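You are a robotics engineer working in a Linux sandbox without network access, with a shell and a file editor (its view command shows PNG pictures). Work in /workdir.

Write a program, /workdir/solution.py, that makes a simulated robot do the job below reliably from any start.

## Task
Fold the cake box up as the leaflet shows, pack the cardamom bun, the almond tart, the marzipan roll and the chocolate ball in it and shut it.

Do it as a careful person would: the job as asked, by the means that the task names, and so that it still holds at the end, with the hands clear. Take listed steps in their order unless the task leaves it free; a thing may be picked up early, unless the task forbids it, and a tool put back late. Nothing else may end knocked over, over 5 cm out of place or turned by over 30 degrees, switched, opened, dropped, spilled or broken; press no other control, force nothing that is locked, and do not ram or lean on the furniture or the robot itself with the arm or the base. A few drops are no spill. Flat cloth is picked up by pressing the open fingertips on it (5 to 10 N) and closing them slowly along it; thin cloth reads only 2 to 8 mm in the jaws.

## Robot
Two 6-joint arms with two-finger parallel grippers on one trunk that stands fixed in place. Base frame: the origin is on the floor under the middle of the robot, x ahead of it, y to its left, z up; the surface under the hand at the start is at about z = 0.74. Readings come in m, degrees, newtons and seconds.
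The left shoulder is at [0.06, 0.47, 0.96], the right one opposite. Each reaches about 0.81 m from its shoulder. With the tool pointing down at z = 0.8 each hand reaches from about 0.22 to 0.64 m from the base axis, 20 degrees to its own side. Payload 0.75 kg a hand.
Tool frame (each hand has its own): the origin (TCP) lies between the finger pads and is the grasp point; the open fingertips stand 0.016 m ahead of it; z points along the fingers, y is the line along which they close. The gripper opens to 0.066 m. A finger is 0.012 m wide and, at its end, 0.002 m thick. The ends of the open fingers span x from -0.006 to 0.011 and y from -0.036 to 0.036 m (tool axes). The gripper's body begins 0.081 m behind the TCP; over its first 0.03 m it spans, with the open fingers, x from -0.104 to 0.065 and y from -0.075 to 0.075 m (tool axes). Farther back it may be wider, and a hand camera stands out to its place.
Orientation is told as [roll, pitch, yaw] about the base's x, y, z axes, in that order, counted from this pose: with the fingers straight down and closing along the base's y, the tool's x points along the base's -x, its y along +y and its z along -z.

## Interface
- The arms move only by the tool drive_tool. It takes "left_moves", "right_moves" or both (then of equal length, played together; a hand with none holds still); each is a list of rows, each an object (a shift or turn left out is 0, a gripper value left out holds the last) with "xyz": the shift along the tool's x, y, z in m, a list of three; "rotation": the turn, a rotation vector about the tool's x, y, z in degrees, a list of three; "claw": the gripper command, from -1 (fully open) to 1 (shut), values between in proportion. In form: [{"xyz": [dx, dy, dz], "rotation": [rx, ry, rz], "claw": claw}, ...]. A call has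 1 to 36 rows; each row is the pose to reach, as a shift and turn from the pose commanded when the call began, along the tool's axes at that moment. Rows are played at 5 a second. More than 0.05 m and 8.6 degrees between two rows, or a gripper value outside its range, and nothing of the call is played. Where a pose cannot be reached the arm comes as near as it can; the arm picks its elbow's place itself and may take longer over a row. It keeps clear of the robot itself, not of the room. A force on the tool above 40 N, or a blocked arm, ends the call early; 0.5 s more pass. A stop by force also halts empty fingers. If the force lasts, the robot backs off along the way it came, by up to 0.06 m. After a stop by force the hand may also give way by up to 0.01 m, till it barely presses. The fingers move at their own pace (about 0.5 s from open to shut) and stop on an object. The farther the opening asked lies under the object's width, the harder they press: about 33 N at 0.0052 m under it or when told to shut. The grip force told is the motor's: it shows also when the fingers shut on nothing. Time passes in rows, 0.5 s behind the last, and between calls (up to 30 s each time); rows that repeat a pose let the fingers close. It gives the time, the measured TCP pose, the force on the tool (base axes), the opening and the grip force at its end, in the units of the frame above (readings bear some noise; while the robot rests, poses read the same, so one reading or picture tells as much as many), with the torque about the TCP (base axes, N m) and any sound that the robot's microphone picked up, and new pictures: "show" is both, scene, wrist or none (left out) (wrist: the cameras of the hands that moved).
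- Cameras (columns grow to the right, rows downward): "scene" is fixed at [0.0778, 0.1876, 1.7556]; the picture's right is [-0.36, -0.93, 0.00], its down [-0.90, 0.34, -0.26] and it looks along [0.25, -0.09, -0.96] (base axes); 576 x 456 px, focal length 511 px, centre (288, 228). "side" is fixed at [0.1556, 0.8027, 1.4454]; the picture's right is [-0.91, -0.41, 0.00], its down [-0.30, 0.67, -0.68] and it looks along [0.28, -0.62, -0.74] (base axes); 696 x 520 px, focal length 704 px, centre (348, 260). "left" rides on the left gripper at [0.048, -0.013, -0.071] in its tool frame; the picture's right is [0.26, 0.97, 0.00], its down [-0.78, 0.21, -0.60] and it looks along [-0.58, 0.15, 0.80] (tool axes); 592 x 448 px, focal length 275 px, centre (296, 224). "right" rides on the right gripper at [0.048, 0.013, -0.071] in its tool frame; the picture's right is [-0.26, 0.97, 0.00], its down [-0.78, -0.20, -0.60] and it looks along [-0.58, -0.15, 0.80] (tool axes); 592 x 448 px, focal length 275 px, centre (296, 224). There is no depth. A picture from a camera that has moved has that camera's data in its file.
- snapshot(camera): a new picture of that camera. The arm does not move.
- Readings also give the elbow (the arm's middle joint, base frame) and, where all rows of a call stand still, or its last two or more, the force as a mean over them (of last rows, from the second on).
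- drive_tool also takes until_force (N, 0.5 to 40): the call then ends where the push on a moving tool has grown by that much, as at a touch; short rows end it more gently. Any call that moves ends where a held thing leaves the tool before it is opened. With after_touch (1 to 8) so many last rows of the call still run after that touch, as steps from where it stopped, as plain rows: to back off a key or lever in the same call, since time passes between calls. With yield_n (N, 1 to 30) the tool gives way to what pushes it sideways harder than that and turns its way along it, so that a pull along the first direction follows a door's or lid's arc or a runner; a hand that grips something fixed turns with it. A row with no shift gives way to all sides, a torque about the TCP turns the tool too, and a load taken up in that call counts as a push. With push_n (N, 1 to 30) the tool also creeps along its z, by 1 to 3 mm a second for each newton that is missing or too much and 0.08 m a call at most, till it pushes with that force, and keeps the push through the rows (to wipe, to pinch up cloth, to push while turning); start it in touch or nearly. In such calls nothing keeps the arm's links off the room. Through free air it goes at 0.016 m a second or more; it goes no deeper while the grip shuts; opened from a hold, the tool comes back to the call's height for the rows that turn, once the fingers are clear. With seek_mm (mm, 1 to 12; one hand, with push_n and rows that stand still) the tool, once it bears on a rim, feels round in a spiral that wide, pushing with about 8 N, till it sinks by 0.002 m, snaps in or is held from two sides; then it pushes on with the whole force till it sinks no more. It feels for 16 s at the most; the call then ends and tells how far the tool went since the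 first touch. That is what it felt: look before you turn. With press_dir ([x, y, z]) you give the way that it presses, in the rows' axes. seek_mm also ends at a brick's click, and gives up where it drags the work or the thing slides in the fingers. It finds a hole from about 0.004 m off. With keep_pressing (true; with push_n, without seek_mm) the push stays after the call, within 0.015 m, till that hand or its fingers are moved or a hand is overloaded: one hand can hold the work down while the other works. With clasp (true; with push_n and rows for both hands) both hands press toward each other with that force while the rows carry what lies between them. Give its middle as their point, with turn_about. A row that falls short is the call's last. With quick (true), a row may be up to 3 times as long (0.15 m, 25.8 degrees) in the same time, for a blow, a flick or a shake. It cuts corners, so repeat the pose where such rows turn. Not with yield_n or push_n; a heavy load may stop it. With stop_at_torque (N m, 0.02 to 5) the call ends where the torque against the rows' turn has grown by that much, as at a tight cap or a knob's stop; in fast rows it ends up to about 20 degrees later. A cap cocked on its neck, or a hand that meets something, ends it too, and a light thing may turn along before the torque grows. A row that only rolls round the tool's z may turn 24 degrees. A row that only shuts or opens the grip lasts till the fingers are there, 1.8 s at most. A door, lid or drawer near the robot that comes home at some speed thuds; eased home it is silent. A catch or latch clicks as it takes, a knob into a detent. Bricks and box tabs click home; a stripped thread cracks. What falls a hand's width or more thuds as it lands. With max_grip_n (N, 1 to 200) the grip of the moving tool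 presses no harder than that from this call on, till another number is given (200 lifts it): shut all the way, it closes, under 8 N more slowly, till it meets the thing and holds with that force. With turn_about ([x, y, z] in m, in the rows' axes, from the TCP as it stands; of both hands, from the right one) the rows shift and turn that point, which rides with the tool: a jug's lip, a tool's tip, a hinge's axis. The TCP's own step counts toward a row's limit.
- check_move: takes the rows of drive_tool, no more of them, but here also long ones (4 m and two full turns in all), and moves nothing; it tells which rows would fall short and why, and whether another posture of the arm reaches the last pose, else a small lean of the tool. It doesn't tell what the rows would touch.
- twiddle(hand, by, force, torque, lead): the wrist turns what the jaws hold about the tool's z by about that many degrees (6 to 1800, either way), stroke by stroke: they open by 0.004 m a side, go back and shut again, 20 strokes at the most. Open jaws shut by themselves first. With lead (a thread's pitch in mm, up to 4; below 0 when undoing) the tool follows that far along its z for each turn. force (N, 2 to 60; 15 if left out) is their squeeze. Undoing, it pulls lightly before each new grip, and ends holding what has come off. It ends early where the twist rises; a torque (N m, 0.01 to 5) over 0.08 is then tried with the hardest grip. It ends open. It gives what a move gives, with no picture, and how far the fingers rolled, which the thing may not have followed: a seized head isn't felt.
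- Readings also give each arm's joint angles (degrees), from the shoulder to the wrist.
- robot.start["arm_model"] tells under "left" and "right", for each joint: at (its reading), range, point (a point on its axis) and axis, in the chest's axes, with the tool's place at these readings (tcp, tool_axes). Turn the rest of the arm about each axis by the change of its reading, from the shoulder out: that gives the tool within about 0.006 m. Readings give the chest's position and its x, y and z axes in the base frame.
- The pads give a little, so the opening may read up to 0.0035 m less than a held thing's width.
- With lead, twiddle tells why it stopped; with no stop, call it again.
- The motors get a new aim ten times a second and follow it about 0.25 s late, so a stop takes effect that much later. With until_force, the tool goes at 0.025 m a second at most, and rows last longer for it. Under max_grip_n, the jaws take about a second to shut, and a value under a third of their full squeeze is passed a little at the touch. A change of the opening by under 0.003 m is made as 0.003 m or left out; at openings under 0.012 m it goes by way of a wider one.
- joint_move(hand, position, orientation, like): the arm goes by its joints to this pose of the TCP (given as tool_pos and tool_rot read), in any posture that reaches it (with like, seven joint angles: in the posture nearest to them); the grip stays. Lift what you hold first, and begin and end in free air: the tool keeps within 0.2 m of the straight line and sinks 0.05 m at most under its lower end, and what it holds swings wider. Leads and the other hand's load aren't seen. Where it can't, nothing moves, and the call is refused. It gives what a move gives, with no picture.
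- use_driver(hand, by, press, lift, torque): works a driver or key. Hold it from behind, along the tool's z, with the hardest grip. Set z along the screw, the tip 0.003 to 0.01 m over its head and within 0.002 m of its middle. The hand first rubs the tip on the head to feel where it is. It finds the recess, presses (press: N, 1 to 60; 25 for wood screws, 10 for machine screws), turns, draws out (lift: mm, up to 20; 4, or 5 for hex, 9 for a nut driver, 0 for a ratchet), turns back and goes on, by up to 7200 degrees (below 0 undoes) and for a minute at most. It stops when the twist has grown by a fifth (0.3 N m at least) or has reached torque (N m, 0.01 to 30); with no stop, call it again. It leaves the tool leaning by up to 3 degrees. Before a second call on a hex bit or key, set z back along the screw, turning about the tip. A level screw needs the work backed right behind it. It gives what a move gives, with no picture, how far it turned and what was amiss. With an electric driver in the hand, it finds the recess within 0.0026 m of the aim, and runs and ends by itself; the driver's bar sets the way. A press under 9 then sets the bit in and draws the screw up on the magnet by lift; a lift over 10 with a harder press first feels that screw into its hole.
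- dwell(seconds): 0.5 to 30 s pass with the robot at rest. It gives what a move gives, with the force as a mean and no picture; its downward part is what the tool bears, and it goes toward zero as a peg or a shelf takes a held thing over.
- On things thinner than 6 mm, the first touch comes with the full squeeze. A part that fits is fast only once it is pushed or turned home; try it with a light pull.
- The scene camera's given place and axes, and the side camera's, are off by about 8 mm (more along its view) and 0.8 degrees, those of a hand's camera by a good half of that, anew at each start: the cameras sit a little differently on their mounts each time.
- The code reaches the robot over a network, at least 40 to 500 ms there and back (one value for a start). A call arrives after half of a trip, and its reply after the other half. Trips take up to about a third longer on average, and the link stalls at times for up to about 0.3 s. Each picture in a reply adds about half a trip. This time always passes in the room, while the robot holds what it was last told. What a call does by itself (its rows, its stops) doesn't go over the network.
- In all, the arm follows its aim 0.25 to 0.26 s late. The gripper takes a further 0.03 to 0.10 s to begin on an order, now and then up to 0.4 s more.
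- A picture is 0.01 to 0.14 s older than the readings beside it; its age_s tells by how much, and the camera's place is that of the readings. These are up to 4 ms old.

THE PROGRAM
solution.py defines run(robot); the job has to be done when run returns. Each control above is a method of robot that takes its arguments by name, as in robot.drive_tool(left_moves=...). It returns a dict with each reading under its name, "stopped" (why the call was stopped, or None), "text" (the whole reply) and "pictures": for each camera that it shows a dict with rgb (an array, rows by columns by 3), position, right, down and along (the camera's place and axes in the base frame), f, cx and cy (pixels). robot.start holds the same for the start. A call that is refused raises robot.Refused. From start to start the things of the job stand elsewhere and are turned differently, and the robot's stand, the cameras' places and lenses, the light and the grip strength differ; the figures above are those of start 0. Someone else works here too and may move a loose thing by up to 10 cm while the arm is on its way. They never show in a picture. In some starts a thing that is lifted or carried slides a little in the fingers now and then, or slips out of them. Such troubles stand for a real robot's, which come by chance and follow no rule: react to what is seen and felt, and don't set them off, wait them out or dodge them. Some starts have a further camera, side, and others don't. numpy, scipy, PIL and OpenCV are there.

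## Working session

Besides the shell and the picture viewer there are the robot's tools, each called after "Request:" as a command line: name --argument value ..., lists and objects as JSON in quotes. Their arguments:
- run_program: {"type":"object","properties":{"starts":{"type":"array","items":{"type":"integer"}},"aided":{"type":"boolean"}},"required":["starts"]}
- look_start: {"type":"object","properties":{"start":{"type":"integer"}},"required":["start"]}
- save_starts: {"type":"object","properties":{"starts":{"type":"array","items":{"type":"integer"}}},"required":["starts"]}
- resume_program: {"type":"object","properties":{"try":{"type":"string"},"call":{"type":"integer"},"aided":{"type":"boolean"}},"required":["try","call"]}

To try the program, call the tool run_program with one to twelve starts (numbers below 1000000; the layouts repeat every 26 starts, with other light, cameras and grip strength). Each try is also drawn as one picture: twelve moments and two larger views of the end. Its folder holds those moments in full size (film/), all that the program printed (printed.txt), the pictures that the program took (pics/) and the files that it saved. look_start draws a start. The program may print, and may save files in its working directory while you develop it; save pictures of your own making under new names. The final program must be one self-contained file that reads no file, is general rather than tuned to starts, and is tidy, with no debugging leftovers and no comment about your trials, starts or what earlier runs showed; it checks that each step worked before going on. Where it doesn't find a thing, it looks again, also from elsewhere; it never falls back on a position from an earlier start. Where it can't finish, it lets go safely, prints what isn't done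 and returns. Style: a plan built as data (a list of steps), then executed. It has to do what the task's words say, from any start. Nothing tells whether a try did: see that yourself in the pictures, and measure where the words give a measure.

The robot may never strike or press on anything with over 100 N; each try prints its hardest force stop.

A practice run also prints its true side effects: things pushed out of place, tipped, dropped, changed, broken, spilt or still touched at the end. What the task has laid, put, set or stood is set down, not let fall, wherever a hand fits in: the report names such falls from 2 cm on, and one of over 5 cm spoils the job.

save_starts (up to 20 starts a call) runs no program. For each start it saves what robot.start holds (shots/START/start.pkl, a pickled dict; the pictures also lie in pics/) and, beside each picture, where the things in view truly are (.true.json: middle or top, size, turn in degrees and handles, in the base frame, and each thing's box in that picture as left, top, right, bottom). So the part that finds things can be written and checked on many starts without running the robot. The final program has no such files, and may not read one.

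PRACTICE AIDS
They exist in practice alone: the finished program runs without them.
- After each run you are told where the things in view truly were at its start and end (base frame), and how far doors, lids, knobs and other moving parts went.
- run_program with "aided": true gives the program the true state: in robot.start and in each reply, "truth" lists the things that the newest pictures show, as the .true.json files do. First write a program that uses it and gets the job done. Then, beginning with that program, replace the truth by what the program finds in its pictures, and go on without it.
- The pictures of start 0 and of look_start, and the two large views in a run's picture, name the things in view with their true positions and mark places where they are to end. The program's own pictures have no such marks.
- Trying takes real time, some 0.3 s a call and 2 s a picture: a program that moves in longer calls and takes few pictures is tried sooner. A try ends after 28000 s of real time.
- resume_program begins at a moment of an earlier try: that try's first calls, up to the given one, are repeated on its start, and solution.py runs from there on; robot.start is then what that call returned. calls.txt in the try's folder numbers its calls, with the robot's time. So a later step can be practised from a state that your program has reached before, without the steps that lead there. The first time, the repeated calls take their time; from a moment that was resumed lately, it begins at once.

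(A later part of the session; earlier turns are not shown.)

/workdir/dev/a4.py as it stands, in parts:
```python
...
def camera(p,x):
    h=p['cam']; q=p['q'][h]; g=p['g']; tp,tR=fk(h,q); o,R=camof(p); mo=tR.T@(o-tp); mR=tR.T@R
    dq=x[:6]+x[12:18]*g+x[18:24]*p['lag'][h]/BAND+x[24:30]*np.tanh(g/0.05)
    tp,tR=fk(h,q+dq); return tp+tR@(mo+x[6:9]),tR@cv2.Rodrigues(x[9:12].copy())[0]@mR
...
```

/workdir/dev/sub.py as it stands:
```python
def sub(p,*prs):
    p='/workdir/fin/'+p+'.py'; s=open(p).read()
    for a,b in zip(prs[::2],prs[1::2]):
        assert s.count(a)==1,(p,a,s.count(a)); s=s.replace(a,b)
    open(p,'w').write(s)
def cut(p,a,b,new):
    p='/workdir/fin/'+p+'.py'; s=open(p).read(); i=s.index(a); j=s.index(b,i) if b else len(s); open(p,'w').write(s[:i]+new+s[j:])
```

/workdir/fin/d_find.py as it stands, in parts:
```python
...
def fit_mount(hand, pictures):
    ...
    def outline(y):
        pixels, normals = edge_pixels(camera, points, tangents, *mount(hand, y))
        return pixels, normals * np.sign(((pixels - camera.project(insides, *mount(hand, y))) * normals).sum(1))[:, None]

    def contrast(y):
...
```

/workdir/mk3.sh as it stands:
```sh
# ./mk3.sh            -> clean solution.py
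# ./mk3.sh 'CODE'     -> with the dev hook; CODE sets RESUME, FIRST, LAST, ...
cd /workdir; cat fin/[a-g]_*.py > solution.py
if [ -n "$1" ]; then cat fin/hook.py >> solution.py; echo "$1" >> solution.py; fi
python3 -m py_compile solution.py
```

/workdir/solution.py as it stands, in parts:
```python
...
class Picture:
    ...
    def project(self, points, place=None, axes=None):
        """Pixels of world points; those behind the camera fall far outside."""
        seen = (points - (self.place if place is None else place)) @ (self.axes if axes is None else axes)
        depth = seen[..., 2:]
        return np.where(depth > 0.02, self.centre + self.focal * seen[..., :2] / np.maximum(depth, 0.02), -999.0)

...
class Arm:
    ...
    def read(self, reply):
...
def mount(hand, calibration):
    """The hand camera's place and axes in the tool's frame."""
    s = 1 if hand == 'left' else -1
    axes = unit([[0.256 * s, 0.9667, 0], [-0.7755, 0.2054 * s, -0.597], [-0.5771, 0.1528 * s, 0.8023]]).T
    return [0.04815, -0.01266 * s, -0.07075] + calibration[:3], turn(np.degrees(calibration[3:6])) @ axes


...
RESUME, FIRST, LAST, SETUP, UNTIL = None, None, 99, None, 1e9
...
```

```bash
cd /workdir; cat fin/e_job.py
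```

```text
# ------------------------------------------------------------------------ looking and getting about

PARKING = {'left': Aim(np.array([0.30, 0.42, 0.98]), DOWNWARD, JAWS),
           'right': Aim(np.array([0.30, -0.35, 0.98]), DOWNWARD, JAWS)}


class Job:
    """The robot, with what it knows of the box and of the room on the table.

    loose lists the groups of creases that were worked since the last look, each as {name: range}.
    """

    def __init__(self, robot):
        self.rig = Rig(robot)
        self.arms, self.box, self.room = self.rig.arms, np.zeros(3 + len(CREASES)), None
        self.loose, self.sighted, self.packed, self.tray = [], {}, set(), None

    def angle(self, name):
        return self.box[SLOT[name]]

    def expect(self, angles):
        for name, angle in angles.items():
            self.box[SLOT[name]] = angle

    def vector(self, x, y, z=0):
        return turn([0, 0, self.box[2]]) @ [x, y, z]

    def at(self, x, y, z):
        return np.r_[self.box[:2] / 1000, TABLE] + self.vector(x, y, z) / 1000

    def local(self, place):
        return 1000 * (place - self.at(0, 0, 0)) @ turn([0, 0, self.box[2]])

    def aim(self, place, toward, lean, spin, claw=None):
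        """An Aim told in the box's frame."""
        return Aim(self.at(*place), leaning(toward + self.box[2], lean, spin + self.box[2]), claw)

    def move(self, hand, aims, **how):
        return self.rig.move({hand: aims}, **how)

    def travel(self, hand, aim):
        """Bring a hand to an aim through free air, over whatever part of the box is in the way."""
        start, outline = self.arms[hand].aim, edge_places(panel_poses(self.box[None]))[0]
        line = np.linspace(start.place[:2], aim.place[:2], 12)
        near = np.linalg.norm(outline[:, None, :2] - line, axis=2).min(1) < 0.07
        height = outline[near, 2].max(initial=TABLE + 0.045) + 0.022
        first, last = (raised(end, max(0, height - end.place[2])) for end in (start, aim))
        way = [first] * int(height > start.place[2]) + self.rig.arc(hand, first, last) + [aim]
        if not self.move(hand, way, speed=40, swing=7.5, hold=1, free=True, grip=200):
            raise Failed(f'the {hand} hand met something on its way')

    def park(self, *hands):
        for hand in hands:
            if np.linalg.norm(self.arms[hand].aim.place - PARKING[hand].place) > 0.01:
                self.travel(hand, PARKING[hand])

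    def ease(self, hand, aims, **how):
        """A move that takes load off a hand: it is begun anew if the load that is still on stops it."""
        if not any(self.move(hand, aims, **how) for _ in range(3)):
            raise Failed(f'the {hand} hand is caught')

    def lift(self, hand, height=0.08):
        """Take the force off a hand and raise it."""
        aim = self.arms[hand].aim
        self.ease(hand, [raised(aim, 0), raised(aim, height)], hold=1)

    def let_go(self):
        """Free both hands from whatever they hold or bear on."""
        for hand, arm in self.arms.items():
            aim = raised(arm.aim, 0)._replace(claw=min(JAWS, arm.width + 14))
            if aim.place[2] < TABLE + 0.075 or arm.squeeze > 2:
                back = aim._replace(place=aim.place - 0.025 * aim.axes[:, 2])
                for way in ([aim, aim, back, raised(back, 0.07)], [aim, aim, raised(aim, 0.08)]):
                    with suppress(Failed):
                        self.ease(hand, way, speed=15, hold=1, grip=200)
                        break

    def find(self):
        """Find the box anywhere on the table: with the scene camera, or else from a hand held high."""
        self.park('left', 'right')
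        state = find_box(self.rig.picture('scene'), self.box)
        for y in (0.2, 0.05, 0.3):
            if state is None:
                self.travel('left', Aim(np.array([0.32, y, 1.02]), leaning(180, 10, 90), JAWS))
                state = find_box(self.rig.picture('left'), self.box)
        if state is None:
            raise Failed('the box is nowhere to be seen')
        self.box = state

    def fit(self, pictures):
        """Fit the box to pictures, searching wider where it doesn't fit well nearby."""
        near = fit_box(pictures, self.box, self.loose)
        wide = fit_box(pictures, self.box, self.loose, 30, 14) if near.match < 0.75 else near
        return wide if wide.match > near.match + 0.08 else near

    def look(self, view, earlier=()):
        """Measure the box from a view of the left hand; where it fits poorly, find it anew and look again."""
        if not self.arms['right'].aim.force.any():
            self.park('right')
        fits = []
        for enough in (0.66, 0.5, 0.5):
            with suppress(Unreachable):
                self.travel('left', view())
            fits.append(self.fit([self.rig.picture('left'), *earlier, self.rig.picture('scene')]))
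            best, earlier = max(fits, key=lambda fit: fit.match), ()
            if best.match > enough:
                self.box, self.loose = best.state, []
                return
            if self.arms['right'].aim.force.any():
                self.lift('right')
            with suppress(Failed):
                self.find()
        raise Failed('the box does not look as it should')

    def survey(self):
        """Measure the whole box, from higher up once its lid is raised."""
        place, spin = ((-40, 150, 230), 90) if self.angle('back wall') > 10 else ((0, 35, 145), 0)
        self.look(lambda: self.aim(place, 0, 0, spin, JAWS))

    def make_sure(self):
        """Check with the scene camera that the box is still where it was."""
        scene = self.rig.picture('scene')
        near, wide = (fit_box([scene], self.box, (), *span) for span in ((5, 2.5), (30, 14)))
        best = wide if wide.match > near.match + 0.1 else near
        if bare_share(scene, self.box) > 0.05 or np.abs(best.state - self.box)[:3].max() > 7:
            raise Moved('the box has been moved')

    def glance(self, hand):
        """Check from just above that the box is still where it was, and true up its place."""
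        fit = fit_box([self.rig.picture(hand)], self.box, shift=5, spin=2.5)
        if fit.match > 0.6:
            self.box[:3] = fit.state[:3]
        else:
            self.make_sure()

    def land(self, hand, target, height=0.07):
        """Set a hand down gently at target(), an Aim on the box."""
        self.travel(hand, raised(target(), height)._replace(claw=JAWS))
        self.glance(hand)
        hover = [raised(target(), height)] * int((JAWS - target().claw) / 20)
        self.move(hand, [*hover, raised(target(), 0.01)], hold=1, free=True)
        self.move(hand, [target()], speed=4)

    def hold_down(self, hand, place, toward, lean, spin, force, claw=0):
        """Keep the box where it is with the fingertips of one hand."""
        def pose(_=None):
            return self.aim(place, toward, lean, spin, claw)
        self.land(hand, pose, 0.08)
        bearing = Bearing(self.rig, hand, force, pose)
        bearing.build(None)
        return bearing


# Each crease's middle, the heading toward its panel's free edge, and how far that is.
HINGES = {'right side': ((91.4, 0), 0, 53.5), 'left side': ((-91.4, 0), 180, 53.5),
          'right wing': ((86.3, 200), 0, 46.1), 'left wing': ((-86.3, 200), 180, 46.1),
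          'flap': ((0, 273), 90, 45.3), 'inner wall': ((0, -136.4), -90, 51.6),
          'front wall': ((0, -76.5), -90, 61), 'back wall': ((0, 76.6), 90, 196)}


class Hinge:
    """A crease seen from its end: places and forces are (out, up), out being toward the free edge."""

    def __init__(self, job, name, shift=(0, 0), spin=None, slant=False):
        middle, self.outward, self.length = HINGES[name]
        self.job, self.name, self.middle, self.slant = job, name, np.add(middle, shift), slant
        self.spin = self.outward % 180 if spin is None else spin
        self.outer = 1 if cos(self.outward - self.spin) > 0 else -1

    def aim(self, place, lean, claw=None, force=(0, 0), finger=0):
        """The fingers lean outward; finger is how far outward of their middle the placed point lies."""
        out = polar(self.outward)
        aim = self.job.aim((*self.middle + out * place[0], place[1]), self.outward, lean, self.spin, claw)
        axes = aim.axes @ turn([0, self.slant * self.outer * max(-7, lean / 4), 0])
        return Aim(aim.place, axes, claw, self.job.vector(*out * force[0], force[1]), self.outer * finger)

    def view(self):
        aim = self.aim((-85, 120), 22, JAWS)
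        return aim._replace(place=aim.place + self.job.vector(0, 0.06 * ('wing' in self.name)))


# Fingertip places and tool directions (toward, lean, spin) from which each hand looks at the flat blank.
CALIBRATION_VIEWS = {
    'left': [((30, 150, 130), 0, 0, 0), ((40, 60, 110), -90, 30, 30), ((40, -60, 100), -60, 20, 90),
             ((0, 60, 110), 180, 25, 90), ((-40, 120, 130), 180, 15, 170), ((20, 200, 130), 90, 15, 140)],
    'right': [((40, -150, 130), 90, 20, 90), ((40, -60, 100), 70, 40, 130), ((0, -70, 110), 110, 35, 180),
              ((0, -100, 90), 90, 35, 60), ((-20, -170, 110), 90, 5, 170), ((-30, -160, 120), 120, 20, 0)]}


def calibrate(job):
    """Find the flat blank and use it as a target to learn where hands and cameras truly are."""
    job.rig.scene_pose = None
    job.find()
    state, before, pictures = job.box.copy(), job.rig.picture('scene'), []
    for hand, views in CALIBRATION_VIEWS.items():
        job.box[:3] = np.clip(state[:3], (330, 100, -10), (400, 200 if hand == 'left' else 150, 10))
        for view in views:
            with suppress(Unreachable):
                job.travel(hand, job.aim(*view, JAWS))
                pictures.append(job.rig.picture(hand))
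        job.park(hand)
    calibrations, job.box, count = fit_arms(pictures, state)
    scene, pivot = job.rig.picture('scene'), job.at(0, 0, 0)
    first, last = (locate_camera(picture, job.box, pivot, (0.015, 0.014)) for picture in (before, scene))
    corners = np.array([job.at(90, -130, 0), job.at(90, 130, 0)])
    drift = np.abs(scene.project(corners, *first[:2]) - scene.project(corners, *last[:2])).max()
    if count < 4 or min(first[-1], last[-1]) < 0.35 and max(first[-1], last[-1]) > 0.5 or drift > 2.5:
        raise Failed('the pictures of the blank do not agree')
    for hand, calibration in calibrations.items():
        job.arms[hand].calibrate(calibration)
    job.rig.scene_pose = scene.place, scene.axes = last[:2]
    job.room = free_room([scene, *pictures], job.box)


# ---------------------------------------------------------------------------------- moving the box

# Where the box has to lie for some work: the best pose (x, y, yaw), the bounds within which the
# work can be done, and places on the table (box frame) that the hand needs for it.
Spot = namedtuple('Spot', 'home low high needs', defaults=((),))


def cramped(job, spot, poses):
    """For each pose of the box, how much (mm) it lacks of a safe distance from the leaflet and the tray."""
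    outline = job.local(edge_places(panel_poses(job.box[None]))[0, ::3])
    x, y = np.vstack([outline[outline[:, 2] < 60, :2], np.reshape(spot.needs, (-1, 2))]).T
    c, s = cos(poses[:, 2:]), sin(poses[:, 2:])
    places = poses[:, None, :2] + np.dstack([c * x - s * y, s * x + c * y])
    return np.maximum(15 - np.nan_to_num(sample(job.room, cells(places / 1000)), nan=99).min(1), 0)


def clear_pose(job, spot):
    """The pose well within a spot's bounds that keeps the box best clear of other things."""
    steps = np.linspace(np.add(spot.low, (9, 9, 4)), np.subtract(spot.high, (9, 9, 4)), 9).T
    poses = np.vstack([spot.home, np.stack(np.meshgrid(*steps), -1).reshape(-1, 3)])
    return poses[np.argmin(6 * cramped(job, spot, poses) + np.abs(poses - spot.home) @ [1, 1, 3])]


def drag(job, goal):
    """Slide the flat blank to a pose with a fingertip of each hand on it, or of the one that reaches it."""
    start = job.box.copy()

    def pin(place, lean, share):
        job.box[:3] = start[:3] + (goal - start[:3]) * share
        aim = job.aim((*place, 3), 90 - job.box[2], lean, 90, 0)
        job.box[:3] = start[:3]
        return aim

    def choose(hand, places, leans):
        for place, lean in product(places, leans):
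            ends = [pin(place, lean, share) for share in (0, 1)]
            if min(end.place[0] for end in ends) > 0.275 and job.arms[hand].reaches(*ends, raised(ends[1], 0.08)):
                return {hand: (place, lean)}
        return {}

    pins = choose('right', [(0, -160), (70, -160), (-70, -160)], [8, 15, 22, 29, 36])
    left = [(0, 200), (70, 200), (70, 105), (70, 50), (120, 100), (120, 30)]
    pins = {**choose('left', left if pins else [(0, 50), (-70, 50), *left[::-1]], [0]), **pins}
    if not pins:
        raise Failed('neither hand gets at the blank')
    holds = {hand: job.hold_down(hand, (*place, 3), 90 - job.box[2], lean, 90, 15)
             for hand, (place, lean) in pins.items()}
    start = job.box.copy()
    for hand, hold in holds.items():
        hold.pose = partial(pin, *pins[hand])
        hold.pull = 3 * unit(hold.pose(1).place - hold.pose(0).place)
    for shares in np.minimum(ramp(0, 1.5, 24), 1).reshape(6, 4):
        moved = job.rig.move({hand: hold.aims(shares) for hand, hold in holds.items()}, speed=30)
        lags = [(hold.pose(shares[-1]).place - hold.arm.tips()[0]) * [1000, 1000, 0] for hold in holds.values()]
        for hold, lag in zip(holds.values(), lags):
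            hold.trim(moved)
            hold.pull = np.clip(hold.pull + 0.2 * lag, -7, 7)
        if shares[-1] == 1 and np.abs(lags).max() < 5:
            break
    job.box[:3] = goal
    for hand in holds:
        job.lift(hand)
    job.park('right')


def carry(job, goal, side='right'):
    """Take a standing side between the fingers, which sets it upright, and move the box by it."""
    hinge, height = Hinge(job, f'{side} side', spin=0), 36 if job.packed else 22

    def astride():
        return hinge.aim((45 / np.tan(np.radians(job.angle(hinge.name))), height), 0, 40)

    job.park('right')
    job.travel('left', raised(astride(), 0.06))
    job.glance('left')
    names = [hinge.name] + [f'{side} front ear'] * int(job.angle('front wall') > 20)
    job.loose = [{name: (job.angle(name) - 6, job.angle(name) + 18)} for name in names]
    job.move('left', [astride()], speed=15, hold=1, free=True)
    job.move('left', [astride()._replace(claw=0)], hold=4, grip=20)
    job.box[:3] = goal
    job.move('left', [hinge.aim((0, height + 1), 0)], speed=15, swing=4, hold=1)
    opened = hinge.aim((0, height + 1), 0, 40)
    job.move('left', [opened, opened, raised(opened, 0.06)], speed=15, hold=1, grip=200)
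    job.look(hinge.view)


def place(job, spot):
    """Bring the box to a spot, unless it is there."""
    for _ in range(3):
        pose, goal = job.box[:3], clear_pose(job, spot)
        now, best = cramped(job, spot, np.array([pose, goal]))
        if (pose >= spot.low).all() and (pose <= spot.high).all() and now < best + 10:
            return
        if job.angle('right side') > 48:
            carry(job, goal)
        else:
            drag(job, goal)
            job.survey()
```

```bash
cd /workdir; python3 - <<'E'
exec(open('/workdir/dev/sub.py').read())
sub('d_find',"""        return pixels, normals * np.sign(((pixels - camera.project(insides, *mount(hand, y))) * normals).sum(1))[:, None]
""","""        outward = pixels - camera.project(insides, *mount(hand, y))
        return pixels, normals * np.sign((outward * normals).sum(1))[:, None]
""")
E
./mk3.sh; awk 'length>120' solution.py; wc -l solution.py; (python3 fin/t_dry.py 368 185 4 | tail -2) & (python3 fin/t_dry.py 400 150 -8 | tail -2); wait; diff <(cat fin_088/[a-g]_*.py) solution.py; python3 -m pyflakes solution.py 2>&1 | head
```

```text
2095 solution.py
--- NEAR ['q4'] right [0.328 0.034 0.841] [ 49.  39. 110. 130.  45. -65.]
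dry 1711 s 1383 calls /tmp/tmpq8liq4_y
--- NEAR ['q4'] right [0.328 0.034 0.841] [ 49.  39. 110. 130.  45. -65.]
dry 1759 s 1427 calls /tmp/tmp98c637_o
811,815c811,825
<     x, spread, camera = np.zeros(6), np.array([0.004, 0.003, 0.006, 0.007, 0.007, 0.007]), pictures[0]
<     for reach in (24, 10, 4, 2):
<         pixels, normals = edge_pixels(camera, points, tangents, *mount(hand, x))
<         normals *= np.sign(((pixels - camera.project(insides, *mount(hand, x))) * normals).sum(1))[:, None]
<         steps = np.arange(-reach - 1, reach + 1.01, 0.5)
---
>     spread, camera = np.array([0.004, 0.003, 0.006, 0.007, 0.007, 0.007]), pictures[0]
>     brightest = cv2.GaussianBlur(np.minimum(np.max(greys, 0), 130), (0, 0), 3)
> 
>     def outline(y):
>         pixels, normals = edge_pixels(camera, points, tangents, *mount(hand, y))
>         outward = pixels - camera.project(insides, *mount(hand, y))
>         return pixels, normals * np.sign((outward * normals).sum(1))[:, None]
> 
>     def contrast(y):
>         return np.nansum(np.diff(across(brightest, *outline(y), np.array([-4, 4]))))
> 
>     shifts = product(range(-18, 19, 2), range(-16, 17, 2), range(-20, 21, 10))
>     x = max((np.r_[shift, 0, 0, 0] / 1000 for shift in shifts), key=contrast)
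>     for reach in (10, 4, 2):
>         (pixels, normals), steps = outline(x), np.arange(-reach - 1, reach + 1.01, 0.5)
1540c1550
<     def pushing(wall, bend, lean, width=None, force=4, gap=0):
---
>     def pushing(wall, bend, lean, force, width=None, gap=0):
1545c1555
<         reach, slope = np.interp(bend, (95, 120, 155), (near, near + 12, 46)), wall + bend
---
>         reach, slope = np.interp(bend, (105, 120, 155), (10, 22, 46)), wall + bend
1547c1557
<         spot = top + 6.7 * polar(wall + min(90, 0.65 * (bend - 20))) + reach * polar(slope)
---
>         spot = top + 6.7 * polar(wall + min(90, 0.7 * (bend - 20))) + reach * polar(slope)
1560d1569
<     near = 21 if bend < 70 else 13
1564,1566c1573,1575
<         stages = [([pushing(wall + 5, bend + 3, 30, 0, 1), pushing(max(70, wall), bend + 12, 30, 0, 3),
<                     pushing(85, max(55, bend + 20), 30, 0)], None),
<                   ([pushing(87, max(70, bend + 22), 27, 30), pushing(88, 90, 22)], None)]
---
>         stages = [([pushing(wall + 5, bend + 3, 30, 1, 0), pushing(max(70, wall), bend + 8, 30, 3, 0),
>                     pushing(86, max(55, bend + 20), 30, 6, 0)], None),
>                   ([pushing(87, max(70, bend + 22), 27, 8, 22), pushing(88, 90, 22, 9)], None)]
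1571,1573c1580,1582
<                   ([behind(86, 30, 56), behind(87, 27, 48), behind(87, 24, 41), pushing(88, 95, 20)], None)]
<     stages += [([pushing(89, 105, 17), pushing(89, 120, 12)], 14),
<                ([pushing(89, 135, 7, force=5), pushing(89, 150, 3, force=6)], None),
---
>                   ([behind(86, 30, 56), behind(87, 27, 48), behind(87, 24, 41), pushing(88, 95, 20, 6)], None)]
>     stages += [([pushing(89, 105, 17, 9), pushing(89, 120, 12, 6)], 14),
>                ([pushing(89, 135, 7, 5), pushing(89, 150, 3, 6)], None),
1785c1794
<     def fingers(place, push=0, above=42, ahead=17.5):
---
>     def fingers(place, push=0, above=44, ahead=17.5):
1810,1814c1819,1825
<     lower(24, 2, fingers((-145, 92), 2))
<     for rise, height, ahead in ((24, 90, 17.5), (19, 78, 15.5), (13, 65, 12.5)):
<         lower(rise, 4.5, fingers((ahead - 155.5, height), 4.5, min(42, height - 42), ahead))
<     lower(12, 0, fingers((-148, 67), 0, 23, 12.5))
<     job.move('right', [fingers((-185, 85), 0, 40), fingers((-205, 130))], speed=15, hold=1)
---
>     try:
>         lower(24, 2, fingers((-145, 85), 2))
>         for rise, height, ahead in ((24, 86, 17.5), (19, 78, 15.5), (13, 65, 12.5)):
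>             lower(rise, 4.5, fingers((ahead - 155.5, height), 4.5, height - 42, ahead))
>         lower(12, 0, fingers((-148, 67), 0, 23, 12.5))
>     finally:
>         job.move('right', [fingers((-185, 85), 0, 40), fingers((-205, 130))], speed=15, hold=1)
python3.13: No module named pyflakes
```

```bash
cd /workdir; cat fin/g_pack.py
```

```text
# ------------------------------------------------------------------------------------- the lid

def on_lid(wall, lid, along, inside=0):
    """The place on the lid so far along it and off its inner face, as seen from the back wall's hinge."""
    return 53.4 * polar(wall) + along * polar(wall + lid) + inside * polar(wall + lid + 90) + (0, 1.5)


def lid_angles(job):
    return [job.angle(name) for name in ('back wall', 'lid', 'flap')]


def loosen_lid(job, wall, lid):
    job.loose = [{'back wall': wall, 'lid': lid}, {'flap': (30, 96)}]


def back_ears(job):
    return min(job.angle(f'{side} back ear') for side in SIDES)


def flatten_ears(job, spot):
    """Fold the back ears flat to the sides once more: the rising back wall jams under an ear that sticks out."""
    place(job, spot)
    job.park('left')
    job.hold_down('right', (0, -70, 58), 90, 35, 180, 12, JAWS)
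    for name, sx in (('left back ear', -1), ('right back ear', 1)):
        if job.angle(name) < 85:
            way = [job.aim((sx * (91.4 - 40 * sin(angle)), 73.3 + 40 * cos(angle), 36), -90, 15, 90, 0)
                   for angle in np.linspace(job.angle(name) - 32, 153, 9)]
            job.travel('left', raised(way[0], 0.04))
            job.loose.append({name: (60, 108)})
            job.move('left', way[:1], hold=1, free=True)
            job.move('left', way, speed=12, hold=10)
            job.move('left', [way[-3], way[-5], raised(way[-5], 0.045)], speed=15)
    job.lift('right')
    job.look(lambda: job.aim((0, 120, 130), 0, 0, 0, JAWS))


def hoist_lid(job):
    """Pull the lid up by its flap, taut, so that the back wall's crease gives and the lid's stays straight."""
    hinge, (wall, lid, flap) = Hinge(job, 'back wall'), lid_angles(job)

    def holding(wall, lid, flap, claw=0, pull=0, above=0):
        place = on_lid(wall, lid, 143) + (20 + above) * polar(wall + lid + flap)
        return hinge.aim(place, wall + lid + flap - 90, claw, pull * polar(wall + lid + 15))

    loosen_lid(job, (0, 40), (-3, 24))
    job.travel('left', holding(wall, lid, flap, 34, above=70))
    job.move('left', [holding(wall, lid, flap, 34)], speed=15, hold=1, free=True)
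    job.move('left', [holding(wall, lid, flap)], hold=5)
    if job.arms['left'].width < 0.6:
        raise Moved('the fingers missed the flap')
    job.move('left', [holding(max(a, wall), 8, np.interp(a, (0, 50), (flap, 45)), pull=min(5, a / 3))
                      for a in (6, 12, 20, 30)], speed=15, hold=2)
    job.move('left', [holding(a, 8, f, pull=5) for a, f in ((42, 45), (52, 43), (62, 40))], speed=15, hold=5)
    job.move('left', [holding(45, 7, 45, pull=2), holding(24, 3, flap), holding(24, 3, flap, 36),
                      holding(24, 3, flap, 36), holding(24, 3, flap, 36, above=50)], speed=15, hold=1)
    job.expect({'back wall': 22})
    job.survey()


def push_lid_up(job):
    """Push the back wall upright from behind the lid's far end, and let it spring back."""
    hinge, (wall, lid, _) = Hinge(job, 'back wall'), lid_angles(job)
    edge = on_lid(wall, lid, 143)

    def behind(wall, lid, force=0):
        return hinge.aim(on_lid(wall, lid, 127, -4), -50, 0, force * polar(wall + lid + 70))

    loosen_lid(job, (9, 60), (-3, 24))
    job.travel('left', hinge.aim(edge + (45, 30), -50, 0))
    job.move('left', [hinge.aim(edge + (16, -26), -50)], hold=1, free=True)
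    job.move('left', [behind(a, lid + 4, 1.5) for a in np.linspace(wall - 3, 65, 5)], speed=20, hold=1)
    job.move('left', [behind(a, 12, 2) for a in (75, 85, 94)], speed=15, hold=15)
    job.move('left', [behind(a, 6) for a in (80, 65, 50, 38)] + [hinge.aim(on_lid(38, 6, 127, -4) + (40, 0), -50)],
             hold=1)
    job.expect({'back wall': 42})
    job.survey()


def raise_lid(job, spot):
    """Break the back wall's crease while the box is empty and the right hand can hold its floor."""
    place(job, spot)
    job.park('left')
    job.hold_down('right', (-35, 20, 3), 90, 22, 90, 18)
    if job.angle('back wall') < 14:
        hoist_lid(job)
    if job.angle('back wall') >= 14 and job.arms['right'].aim.force.any():
        push_lid_up(job)
    job.lift('right', 0.1)


def on_wall(job, lean, push, down=2):
    """The open left hand astride the lid's hinge: one finger behind the back wall, the other over the lid."""
    return Hinge(job, 'back wall').aim((2.2, 45.5), -lean, JAWS, (-push, -down), JAWS / 2)


def tip_lid_over(job):
    """The left hand stands the back wall up and tips the lid forward, while the right keeps the box in place."""
    hinge, (wall, lid, _) = Hinge(job, 'back wall'), lid_angles(job)

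    def stop(y=-82, z=40, push=0):
        return job.aim((0, y, z), 90, 45, 180, JAWS)._replace(force=job.vector(0, push))

    def under_lid(wall, bend, along, force=0, gap=0):
        bend = min(lid, 12) + bend
        push = force * polar(wall + bend + 90) + (0, -1.5 * (force > 1))
        return hinge.aim(on_lid(wall, bend, along, -3.5 - gap), -68, JAWS, push, -JAWS / 2)

    job.travel('right', stop(-112, 90))
    job.glance('right')
    job.move('right', [stop(-92)], hold=1, free=True)
    job.move('right', [stop()], speed=5, hold=1)
    loosen_lid(job, (30, 96), (-3, 96))
    start = under_lid(wall, 0, 75, gap=10)
    job.travel('left', start._replace(place=start.place + job.vector(0, 0.085, 0.01)))
    job.move('left', [start], speed=20, hold=1, free=True)
    for way, push, speed in (([under_lid(wall + 3, 0, 75, 1), under_lid(68, 4, 70, 1.5)], 0, 10),
                             ([under_lid(80, 7, 64, 2), under_lid(90, 10, 58, 2.5)], 1, 10),
                             ([on_wall(job, 64, 4.5, 1.5)], 3.5, 6), ([on_wall(job, 46, 4.5)], 3.5, 25),
                             ([on_wall(job, 30, 4.5)], 3.5, 25), ([on_wall(job, 30, 0.5)], 0, 25)):
        if not job.rig.move({'left': way, 'right': [stop(push=push)]}, speed, 2.5 if speed > 10 else 5, hold=2):
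            raise Failed('the lid sticks')
    job.move('right', [stop(-115, 45), stop(-150, 110)], speed=15)


def lid_rise(job):
    """The lid's slope, as the left hand astride its hinge feels it."""
    inner, outer = (job.local(job.arms['left'].finger(sign)) for sign in (-1, 1))
    return heading((outer[1] - inner[1] - 2.5, inner[2] - 54))


def tucked(job):
    """Whether the flap hangs more steeply than it could outside the front wall."""
    wall, lid, flap = lid_angles(job)
    steepest = heading(on_lid(wall, lid, 143) - (-154.3, 56)) + 180
    return wall + lid > 161 and wall + lid + flap > steepest + 8


def shut(job, level=176.5):
    wall, lid, _ = lid_angles(job)
    return wall > 83 and wall + lid > level


def gap_shows(job, picture):
    """Whether the dark gap behind the front wall's top is seen, as it is unless the flap hangs over it."""
    grid = np.array([[job.at(x, y, 54.5) for y in range(-78, -53, 2)] for x in range(-40, 61, 10)])
    shades = np.median(np.nan_to_num(sample(picture.image.mean(2), picture.project(grid))), 0)
    return shades.min() < 0.75 * shades.max()


def tuck_flap(job):
    """The right hand's upper finger folds the flap in until its lower one meets the front wall. The left
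    hand bears against that and lowers the lid. True if the flap has gone in."""
    hinge, lean = Hinge(job, 'back wall'), 30

    def fingers(place, push=0, above=44, ahead=17.5):
        """The upper fingertip is at a place, so far above and ahead of the lower one."""
        width = np.hypot(ahead, above)
        return hinge.aim(place, heading((ahead, above)), width, (push, 0), width / 2)

    def lower(rise, push, aim):
        nonlocal lean
        for _ in range(4):
            lean = np.clip(lean + 0.9 * (rise - lid_rise(job)), rise - 8, 36)
            hold = on_wall(job, lean, max(0.5, push - 0.7))
            hold = hold._replace(place=hold.place - shift)
            job.rig.move({'left': [hold], 'right': [aim]}, speed=5, swing=2.5, hold=1)
            if lid_rise(job) < rise + 2:
                return
        raise Failed('the lid does not go down')

    shift, flap = np.zeros(3), job.angle('flap')
    lower(25, 0, fingers((-205, 150)))
    shift = job.vector(0, job.local(job.arms['left'].finger(1))[1] - 78.8) / 1000
    job.box[:2] += 1000 * shift[:2]
    lid = 90 - lid_rise(job)
    hanging = 90 + lid + flap
    touch = on_lid(90, lid, 143) + 27 * polar(hanging) + 2 * polar(hanging - 90)
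    job.move('right', [fingers(touch + 16 * polar(hanging - 90))], speed=15, hold=1, free=True)
    job.move('right', [fingers(touch)], speed=8)
    try:
        lower(24, 2, fingers((-145, 85), 2))
        for rise, height, ahead in ((24, 86, 17.5), (19, 78, 15.5), (13, 65, 12.5)):
            lower(rise, 4.5, fingers((ahead - 155.5, height), 4.5, height - 42, ahead))
        lower(12, 0, fingers((-148, 67), 0, 23, 12.5))
    finally:
        job.move('right', [fingers((-185, 85), 0, 40), fingers((-205, 130))], speed=15, hold=1)
    job.expect({'back wall': 89, 'lid': 91 - lid_rise(job), 'flap': 100})
    pictures = [job.rig.picture('right'), job.rig.picture('scene')]
    job.box = fit_box(pictures, job.box, [{'lid': (69, 90)}]).state
    if gap_shows(job, pictures[0]):
        return True
    job.expect({'flap': min(flap, 65)})
    job.box = fit_box(pictures, job.box, [{'lid': (69, 90), 'flap': (20, 68)}]).state
    return False


def press_lid(job):
    """Press the lid's front edge home, take the left hand away and let the creases settle."""
    def over(z, down=0):
        return job.aim((0, -52, z), 90, 45, 90, 0)._replace(force=-down * UP)

    job.travel('right', over(115))
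    job.move('right', [over(85), over(55, 8)], speed=6, hold=5)
    away = raised(job.arms['left'].aim, 0)
    if away.place[2] < TABLE + 0.1:
        job.ease('left', [away._replace(place=away.place + job.vector(0, y, z))
                          for y, z in ((0.015, 0.004), (0.08, 0.12))], speed=20, hold=1)
    job.rig.dwell(15)
    job.ease('right', [over(58), over(100), job.aim((0, -120, 170), 90, 45, 90)], speed=8, hold=1)
    job.rig.dwell(5)


def shut_lid(job, spot):
    """Tuck the flap in, press the lid home and look along it from behind, where a raised edge shows."""
    if tucked(job):
        job.park('left')
    else:
        place(job, spot)
        tip_lid_over(job)
        if not any(tuck_flap(job) for _ in range(3)):
            raise Failed('the flap does not go in')
    press_lid(job)
    job.expect({'back wall': 88, 'lid': 92, 'flap': 88})
    job.loose = [{'back wall': (30, 93), 'lid': (30, 99)}]
    job.look(lambda: job.aim((0, 120, 150), -90, 45, 0, JAWS))


# ------------------------------------------------------------------------------------ the cakes

FOOT = TABLE + 0.004


def overlook(job, place, height):
    """A picture from the right hand's camera, held straight over a place."""
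    for lean, spin in product((20, 28, 36), (150, 180, 120)):
        axes = leaning(spin - 90, lean, spin + 180)
        aim = Aim(place + height * UP + axes @ (TIP - mount('right', np.zeros(6))[0]), axes, JAWS)
        if job.arms['right'].reaches(aim):
            job.travel('right', aim)
            return job.rig.picture('right')
    raise Unreachable('the right hand cannot look there')


def locate_cake(job, cake):
    """Look for a cake over the tray, then wherever the scene camera suggests, then all round."""
    if job.tray is None:
        job.park('right')
        scene = job.rig.picture('scene')
        seen = [find_cake(scene, each, np.array([0.42, -0.22, FOOT]), 220) for each in CAKES.values()]
        job.tray = np.median([sighting.place for sighting in seen], 0)
    places = [job.tray, job.at(0, -110, 4), job.at(0, -20, 4), job.tray + [0.09, 0, 0], job.tray - [0.09, 0, 0],
              job.tray - [0, 0.12, 0]]
    for place in places:
        with suppress(Unreachable):
            seen = find_cake(overlook(job, place, 0.27), cake, place, 170)
            if seen.match > 0.38:
                return seen
    raise Failed('it is nowhere to be seen')


def in_box(job, place):
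    x, y, _ = job.local(place)
    return abs(x) < 78 and abs(y) < 60


def grasp(cake, foot, lean, spin):
    """The Aim at which the pads lie on both sides of a cake's widest part."""
    ahead = (cake.girth - 6) * np.tan(np.radians(lean))
    return Aim(foot + np.r_[ahead * polar(spin - 90), 6] / 1000, leaning(spin - 90, lean, spin))


def in_slot(job, cake, lean):
    return grasp(cake, job.at(*cake.slot[:2], 3.5), lean, cake.slot[2] + job.box[2])


def slot_lean(job, cake):
    """The least lean at which the right hand reaches a cake's slot, or None."""
    aims = {lean: in_slot(job, cake, lean) for lean in range(20, 36, 3)}
    return next((lean for lean, aim in aims.items() if job.arms['right'].reaches(aim, raised(aim, 0.075))), None)


def level(job, start, end):
    """A straight way for the right hand, on which its wrist turns evenly."""
    way = job.rig.arc('right', start, end)
    return [aim._replace(place=on, claw=None) for aim, on in zip(way, ramp(start.place, end.place, len(way)))]


def reach_for(job, cake, seen, lean, gate):
    """Hold the open hand over a cake, turned and leaning so that it can take it and bring it to the gate."""
    arm, (length, width) = job.arms['right'], 2 * half_sizes(cake)
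    spins = seen.yaw + np.array([90, 270]) if length > width else np.arange(0, 360, 15)
    takes = [(less, grasp(cake, seen.place, lean - less, spin)) for less, spin in product((0, 7, 14), spins)]
    takes = sorted((pair for pair in takes if arm.reaches(pair[1])),
                   key=lambda pair: pair[0] + np.abs(arm.joints(pair[1]) - arm.joints(gate))[3:].sum())
    for _, take in takes[:12]:
        take = take._replace(claw=max(40, width + 10))
        with suppress(Unreachable):
            job.travel('right', raised(take, 0.045))
            job.rig.rehearse('right', [take, raised(take, 0.043), *level(job, raised(take, 0.043), gate)])
            return take
    raise Failed('it lies out of reach')


def true_up(job, name, seen, take):
    """Check from just above that a cake and the box are where they were, and centre the jaws on the cake."""
    at_rest = np.linalg.norm(seen.place - job.sighted.get(name, 0)) < 0.004
    job.sighted[name] = seen.place
    close_up = find_cake(job.rig.picture('right'), CAKES[name], seen.place, 24)
    along, aside, _ = (close_up.place - seen.place) @ take.axes
    if close_up.match > 0.3 and abs(aside) < 0.006 and abs(along) < 0.012:
        take = take._replace(place=take.place + 0.5 * aside * take.axes[:, 1])
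    elif not at_rest:
        raise Failed('it has been moved')
    job.make_sure()
    return take


def transfer(job, cake, take, gate, put):
    """Carry a cake low over the table to the gate and over the front wall; put it back if the way is barred."""
    arm, width, gape = job.arms['right'], 2 * half_sizes(cake)[1], take.claw

    def holds():
        return 0.6 * width < arm.width < width + 4

    def bring(aims, **how):
        job.move('right', aims, **how)
        if not holds():
            raise Failed('it slipped from the fingers')

    def set_down(aim):
        job.move('right', [raised(aim, 0.015)], speed=12, hold=1, free=True)
        job.move('right', [aim], speed=5, hold=1)
        job.move('right', [aim._replace(claw=gape)], hold=3)
        back = aim._replace(place=aim.place - 0.02 * aim.axes[:, 2])
        job.move('right', [back, raised(back, 0.085)], speed=15, hold=1, grip=200)

    job.move('right', [raised(take, 0.022)], speed=12, hold=1, free=True)
    job.move('right', [take], speed=7, hold=1, free=True)
    take = take._replace(claw=None)
    bring([take._replace(claw=0)], hold=16, grip=1.6)
    try:
        bring([raised(take, 0.043)], speed=12)
        bring(level(job, arm.aim, gate), speed=25)
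        bring([raised(gate, 0.029), raised(put, 0.072)], speed=22, hold=1, free=True)
    except Failed:
        if holds():
            job.move('right', level(job, arm.aim, raised(take, arm.aim.place[2] - take.place[2])), speed=22)
            set_down(take)
        raise
    set_down(put)


def pack(job, name, spot):
    """Take a cake gently from the tray, set it down in its slot and see that it is there."""
    cake = CAKES[name]
    place(job, spot)
    if not all(slot_lean(job, CAKES[each]) for each in CAKES.keys() - job.packed):
        carry(job, clear_pose(job, spot))
    job.park('left')
    seen = locate_cake(job, cake)
    if not in_box(job, seen.place):
        lean = slot_lean(job, cake) or 36
        put = in_slot(job, cake, lean)
        gate = put._replace(place=put.place + job.vector(0, -135 - cake.slot[1], 43) / 1000)
        transfer(job, cake, true_up(job, name, seen, reach_for(job, cake, seen, lean, gate)), gate, put)
        seen = find_cake(job.rig.picture('right'), cake, job.at(*cake.slot[:2], 3), 45)
    if seen.match > 0.25 and in_box(job, seen.place):
        job.packed.add(name)


# ------------------------------------------------------------------------------------- the plan

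SIDE_RIGHT = Spot((370, 180, 2), (285, 140, -12), (390, 240, 16), [(150, 0)])
LID_EDGES = Spot((372, 150, 5), (338, 125, 0), (398, 205, 12))
SIDE_LEFT = Spot((418, 210, 0), (402, 186, -10), (440, 250, 5))
EARS_LEFT = Spot((390, 220, 0), (362, 181, -7), (420, 250, 7))
EARS_RIGHT = Spot((360, 220, 0), (311, 181, -7), (385, 245, 7), [(155, -60), (155, 60)])
WEDGING = Spot((360, 215, 0), (335, 121, -7), (385, 237, 7), [(0, -200)])
PACKING = Spot((335, 110, -5), (311, 91, -10), (354, 128, 0))
FILLED = Spot((335, 110, -5), (303, 80, -15), (362, 135, 5))

# act(job, *details) is tried until done(job) holds. If it never does, the job goes on only if enough(job) holds.
Step = namedtuple('Step', 'what act details done enough tries', defaults=(None, 4))


def stays(name, least):
    return lambda job: job.angle(name) >= least


def crease(name, goal, least, spot, most=None):
    return Step(f'fold the {name} up', bend, (name, goal, spot, most), stays(name, goal), stays(name, least), 3)


def ear(side, end, goal, spot):
    name = f'{side} {end} ear'
    return Step(f'turn the {name} in', turn_in_ear, (side, end, goal, spot), stays(name, goal), stays(name, 55), 2)


def packing(name):
    return Step(f'pack the {name}', pack, (name, FILLED), lambda job: name in job.packed, tries=7)


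PLAN = [
    Step('find the blank', calibrate, (), lambda job: job.room is not None),
    crease('right side', 58, 50, SIDE_RIGHT),
    crease('right wing', 88, 80, LID_EDGES),
    crease('flap', 53, 40, LID_EDGES, most=98),
    crease('left side', 58, 50, SIDE_LEFT),
    crease('left wing', 88, 80, SIDE_LEFT),
    crease('inner wall', 7, 6, SIDE_LEFT),
    crease('left side', 86, 78, EARS_LEFT),
    ear('left', 'back', 66, EARS_LEFT),
    ear('left', 'front', 76, EARS_LEFT),
    crease('right side', 86, 78, EARS_RIGHT),
    ear('right', 'back', 66, EARS_RIGHT),
    ear('right', 'front', 76, EARS_RIGHT),
    Step('lift the front wall', wedge_front, (WEDGING,), stays('front wall', 25)),
    Step('roll the inner wall over and click it home', lock_front, (PACKING,), locked, rolled),
    Step('set the back ears square', flatten_ears, (PACKING,), lambda job: back_ears(job) >= 83,
         lambda job: back_ears(job) >= 70, 2),
    Step('raise the back wall and lid', raise_lid, (PACKING,), stays('back wall', 33), stays('back wall', 20)),
    *map(packing, CAKES),
    Step('shut the lid', shut_lid, (FILLED,), shut, partial(shut, level=173))]


def carry_out(job, step):
    """Try a step until it is done; tells why it isn't, or None."""
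    def holds(check):
        return check and not job.loose and check(job)

    trouble = 'it did not stay'
    for _ in range(step.tries):
        if holds(step.done):
            return None
        try:
            step.act(job, *step.details)
        except Failed as failure:
            trouble = str(failure)
            job.let_go()
            with suppress(Failed):
                job.survey()
    return None if holds(step.done) or holds(step.enough) else trouble


def run(robot):
    job = Job(robot)
    for i, step in enumerate(PLAN):
        trouble = carry_out(job, step)
        if trouble:
            print(f'Could not {step.what}: {trouble}.')
            print('Not done:', '; '.join(left.what for left in PLAN[i:]))
            break
    else:
        print('The box is folded, packed and shut.')
    with suppress(Failed):
        job.park('left', 'right')
```

```bash
cd /workdir; rm -rf fin_091; cp -r fin fin_091; grep -c "hook\|RESUME" solution.py
```

```text
0
```

Request:
run_program --starts '[265,269,270,274,276,278,279,281,283,285]'

```text
start 265: the program ran to its end; ended at 1509 s after 1662 calls; force stops 26, the hardest at 53 N; side effects: none; picture: runs/091_start265/film.png
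truly, at the start (base frame, m): cake box middle [0.344, 0.155, 0.741], turned 11.0 degrees; cardamom bun middle [0.414, -0.102, 0.757], turned -127.0 degrees; cake box inside top [0.343, 0.156, 0.743], turned 11.0 degrees; almond tart middle [0.439, -0.224, 0.757], turned -43.0 degrees; marzipan roll middle [0.491, -0.155, 0.756], turned -32.0 degrees; chocolate ball middle [0.362, -0.167, 0.759], turned -127.0 degrees; cake tray middle [0.428, -0.163, 0.745], turned -127.0 degrees; cake box left front ear middle [0.248, 0.031, 0.741], turned to -0.0 degrees (shut 90.0, open 0.0); cake box left side middle [0.228, 0.131, 0.741], turned to 0.0 degrees (shut 90.0, open 0.0); cake box front wall middle [0.364, 0.053, 0.741], turned to -0.0 degrees (shut 90.0, open 0.0); cake box wall top middle [0.37, 0.024, 0.741], turned to -0.0 degrees (shut 90.0, open 0.0); cake box inner wall middle [0.376, -0.005, 0.741], turned to -0.0 degrees (shut 90.0, open 0.0); cake box left back ear middle [0.208, 0.232, 0.741], turned to 0.0 degrees (shut 90.0, open 0.0); cake box back wall middle [0.323, 0.256, 0.741], turned to -0.0 degrees (shut 90.0, open 0.0); cake box right front ear middle [0.48, 0.078, 0.741], turned to -0.0 degrees (shut 90.0, open 0.0); cake box right side middle [0.459, 0.178, 0.741], turned to -0.0 degrees (shut 90.0, open 0.0)
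truly, at the end (base frame, m): cake box middle [0.445, -0.018, 0.749], turned -23.0 degrees; cardamom bun middle [0.415, -0.125, 0.757], turned -131.0 degrees; cake box inside top [0.446, -0.016, 0.75], turned -23.0 degrees; almond tart middle [0.44, -0.232, 0.757], turned -44.0 degrees; marzipan roll middle [0.494, -0.164, 0.756], turned -33.0 degrees; chocolate ball middle [0.366, -0.173, 0.759], turned -128.0 degrees; cake box inner wall middle [0.407, -0.108, 0.834], turned to 10.5 degrees (shut 90.0, open 0.0); cake box wall top middle [0.406, -0.111, 0.805], turned to 23.6 degrees (shut 90.0, open 0.0); cake tray middle [0.432, -0.17, 0.745], turned -128.0 degrees; cake box left lid wing middle [0.445, 0.204, 0.762], turned to 88.1 degrees (shut 90.0, open 0.0); cake box front wall middle [0.41, -0.099, 0.778], turned to 59.0 degrees (shut 90.0, open 0.0); cake box right front ear middle [0.483, -0.113, 0.789], turned to 86.9 degrees (shut 90.0, open 0.0); cake box left front ear middle [0.351, -0.055, 0.788], turned to 88.0 degrees (shut 90.0, open 0.0); cake box lid flap middle [0.557, 0.243, 0.76], turned to 58.9 degrees (shut 90.0, open 0.0); cake box left back ear middle [0.41, 0.084, 0.778], turned to 80.8 degrees (shut 90.0, open 0.0); cake box lid middle [0.524, 0.167, 0.742], turned to 1.2 degrees (shut 90.0, open 0.0)
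truly, parts that move: cake box left front ear turns from 90 (shut) to 0 (open) degrees: -0 at the start, -41.6 to 152.1 on the way, 88 at the end; cake box left side turns from 90 (shut) to 0 (open) degrees: 0 at the start, 0 to 152.6 on the way, 71.5 at the end; cake box front wall turns from 90 (shut) to 0 (open) degrees: -0 at the start, -0.1 to 108.8 on the way, 59 at the end; cake box wall top turns from 90 (shut) to 0 (open) degrees: -0 at the start, -0.1 to 48.7 on the way, 23.6 at the end; cake box inner wall turns from 90 (shut) to 0 (open) degrees: -0 at the start, -0 to 28.5 on the way, 10.5 at the end; cake box left back ear turns from 90 (shut) to 0 (open) degrees: 0 at the start, -41.6 to 144.7 on the way, 80.8 at the end; cake box back wall turns from 90 (shut) to 0 (open) degrees: -0 at the start, -0.5 to 7.9 on the way, 2.6 at the end; cake box right front ear turns from 90 (shut) to 0 (open) degrees: -0 at the start, -29.1 to 152 on the way, 86.9 at the end
Could not roll the inner wall over and click it home: the left hand does not reach [ 0.53 -0.07  0.83].
Not done: roll the inner wall over and click it home; set the back ears square; raise the back wall and lid; pack the cardamom bun; pack the almond tart; pack the marzipan roll; pack the chocolate ball; shut the lid

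start 269: the program ran to its end; ended at 2476 s after 1890 calls; force stops 18, the hardest at 50 N; side effects: none; picture: runs/091_start269/film.png
truly, at the start (base frame, m): cake box middle [0.248, 0.113, 0.741], turned 30.0 degrees; cardamom bun middle [0.299, -0.331, 0.757], turned 22.0 degrees; cake box inside top [0.247, 0.114, 0.743], turned 30.0 degrees; almond tart middle [0.341, -0.214, 0.757], turned 106.0 degrees; marzipan roll middle [0.26, -0.246, 0.756], turned 117.0 degrees; chocolate ball middle [0.377, -0.302, 0.759], turned 22.0 degrees; cake box front wall middle [0.299, 0.023, 0.741], turned to -0.0 degrees (shut 90.0, open 0.0); cake box wall top middle [0.314, -0.003, 0.741], turned to -0.0 degrees (shut 90.0, open 0.0); cake box inner wall middle [0.329, -0.028, 0.741], turned to -0.0 degrees (shut 90.0, open 0.0); cake tray middle [0.318, -0.272, 0.745], turned 22.0 degrees; cake box left front ear middle [0.197, -0.035, 0.741], turned to -0.0 degrees (shut 90.0, open 0.0); cake box right front ear middle [0.402, 0.083, 0.741], turned to -0.0 degrees (shut 90.0, open 0.0); cake box left side middle [0.146, 0.054, 0.741], turned to 0.0 degrees (shut 90.0, open 0.0); cake box right side middle [0.351, 0.172, 0.741], turned to -0.0 degrees (shut 90.0, open 0.0); cake box leaflet middle [0.59, 0.03, 0.873], turned -93.0 degrees; cake box back wall middle [0.197, 0.203, 0.741], turned to -0.0 degrees (shut 90.0, open 0.0)
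truly, at the end (base frame, m): cake box middle [0.341, 0.119, 0.741], turned -5.0 degrees; cardamom bun middle [0.364, 0.149, 0.756], turned 134.0 degrees; cake box inside top [0.341, 0.12, 0.743], turned -5.0 degrees; almond tart middle [0.315, 0.108, 0.756], turned 80.0 degrees; marzipan roll middle [0.389, 0.1, 0.755], turned 59.0 degrees; chocolate ball middle [0.296, 0.165, 0.758], turned 27.0 degrees; cake tray middle [0.318, -0.272, 0.745], turned 22.0 degrees; cake box back wall middle [0.348, 0.196, 0.768], turned to 88.1 degrees (shut 90.0, open 0.0); cake box right back ear middle [0.409, 0.185, 0.768], turned to 92.5 degrees (shut 90.0, open 0.0); cake box lid middle [0.341, 0.125, 0.791], turned to 94.4 degrees (shut 90.0, open 0.0); cake box left lid wing middle [0.256, 0.131, 0.771], turned to 94.5 degrees (shut 90.0, open 0.0); cake box left side middle [0.25, 0.127, 0.768], turned to 90.1 degrees (shut 90.0, open 0.0); cake box right lid wing middle [0.428, 0.115, 0.771], turned to 89.6 degrees (shut 90.0, open 0.0); cake box right side middle [0.432, 0.11, 0.768], turned to 90.2 degrees (shut 90.0, open 0.0); cake box wall top middle [0.334, 0.046, 0.795], turned to 86.1 degrees (shut 90.0, open 0.0); cake box lid flap middle [0.335, 0.053, 0.766], turned to 84.1 degrees (shut 90.0, open 0.0)
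truly, parts that move: cake box front wall turns from 90 (shut) to 0 (open) degrees: -0 at the start, -0.1 to 91.5 on the way, 89.5 at the end; cake box wall top turns from 90 (shut) to 0 (open) degrees: -0 at the start, -0.1 to 98 on the way, 86.1 at the end; cake box inner wall turns from 90 (shut) to 0 (open) degrees: -0 at the start, -0 to 109.1 on the way, 94.3 at the end; cake box left front ear turns from 90 (shut) to 0 (open) degrees: -0 at the start, -29.7 to 149.5 on the way, 89.6 at the end; cake box right front ear turns from 90 (shut) to 0 (open) degrees: -0 at the start, -32.6 to 144.4 on the way, 89.6 at the end; cake box left side turns from 90 (shut) to 0 (open) degrees: 0 at the start, 0 to 147.3 on the way, 90.1 at the end; cake box right side turns from 90 (shut) to 0 (open) degrees: -0 at the start, -0 to 148 on the way, 90.2 at the end; cake box back wall turns from 90 (shut) to 0 (open) degrees: -0 at the start, -1.2 to 91 on the way, 88.1 at the end
The box is folded, packed and shut.

start 270: the program ran to its end; ended at 1560 s after 1388 calls; force stops 24, the hardest at 45 N; side effects: none; picture: runs/091_start270/film.png
truly, at the start (base frame, m): cake box middle [0.385, 0.105, 0.741], turned 6.0 degrees; cardamom bun middle [0.526, -0.328, 0.757], turned 98.0 degrees; cake box inside top [0.385, 0.107, 0.743], turned 6.0 degrees; almond tart middle [0.423, -0.258, 0.757], turned -178.0 degrees; marzipan roll middle [0.434, -0.344, 0.756], turned -167.0 degrees; chocolate ball middle [0.518, -0.246, 0.759], turned 98.0 degrees; cake box front wall middle [0.395, 0.003, 0.741], turned to -0.0 degrees (shut 90.0, open 0.0); cake box wall top middle [0.398, -0.027, 0.741], turned to -0.0 degrees (shut 90.0, open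 0.0); cake box left front ear middle [0.277, -0.008, 0.741], turned to -0.0 degrees (shut 90.0, open 0.0); cake tray middle [0.474, -0.295, 0.745], turned 98.0 degrees; cake box left side middle [0.267, 0.094, 0.741], turned to -0.0 degrees (shut 90.0, open 0.0); cake box inner wall middle [0.4, -0.056, 0.741], turned to -0.0 degrees (shut 90.0, open 0.0); cake box right front ear middle [0.512, 0.015, 0.741], turned to -0.0 degrees (shut 90.0, open 0.0); cake box right side middle [0.502, 0.117, 0.741], turned to -0.0 degrees (shut 90.0, open 0.0); cake box back wall middle [0.375, 0.208, 0.741], turned to -0.0 degrees (shut 90.0, open 0.0); cake box left back ear middle [0.257, 0.196, 0.741], turned to 0.0 degrees (shut 90.0, open 0.0)
truly, at the end (base frame, m): cake box middle [0.439, -0.023, 0.741], turned -20.0 degrees; cardamom bun middle [0.526, -0.328, 0.757], turned 98.0 degrees; cake box inside top [0.44, -0.021, 0.743], turned -20.0 degrees; almond tart middle [0.423, -0.258, 0.757], turned -178.0 degrees; marzipan roll middle [0.434, -0.344, 0.756], turned -167.0 degrees; chocolate ball middle [0.518, -0.246, 0.759], turned 98.0 degrees; cake box inner wall middle [0.404, -0.12, 0.822], turned to 10.5 degrees (shut 90.0, open 0.0); cake tray middle [0.474, -0.295, 0.745], turned 98.0 degrees; cake box wall top middle [0.405, -0.116, 0.793], turned to 7.8 degrees (shut 90.0, open 0.0); cake box left lid wing middle [0.427, 0.199, 0.762], turned to 90.1 degrees (shut 90.0, open 0.0); cake box front wall middle [0.409, -0.105, 0.766], turned to 65.9 degrees (shut 90.0, open 0.0); cake box left front ear middle [0.346, -0.067, 0.776], turned to 90.8 degrees (shut 90.0, open 0.0); cake box right front ear middle [0.482, -0.116, 0.776], turned to 91.3 degrees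 (shut 90.0, open 0.0); cake box lid flap middle [0.535, 0.243, 0.761], turned to 62.3 degrees (shut 90.0, open 0.0); cake box lid middle [0.507, 0.166, 0.742], turned to -0.1 degrees (shut 90.0, open 0.0); cake box left back ear middle [0.397, 0.082, 0.776], turned to 67.4 degrees (shut 90.0, open 0.0)
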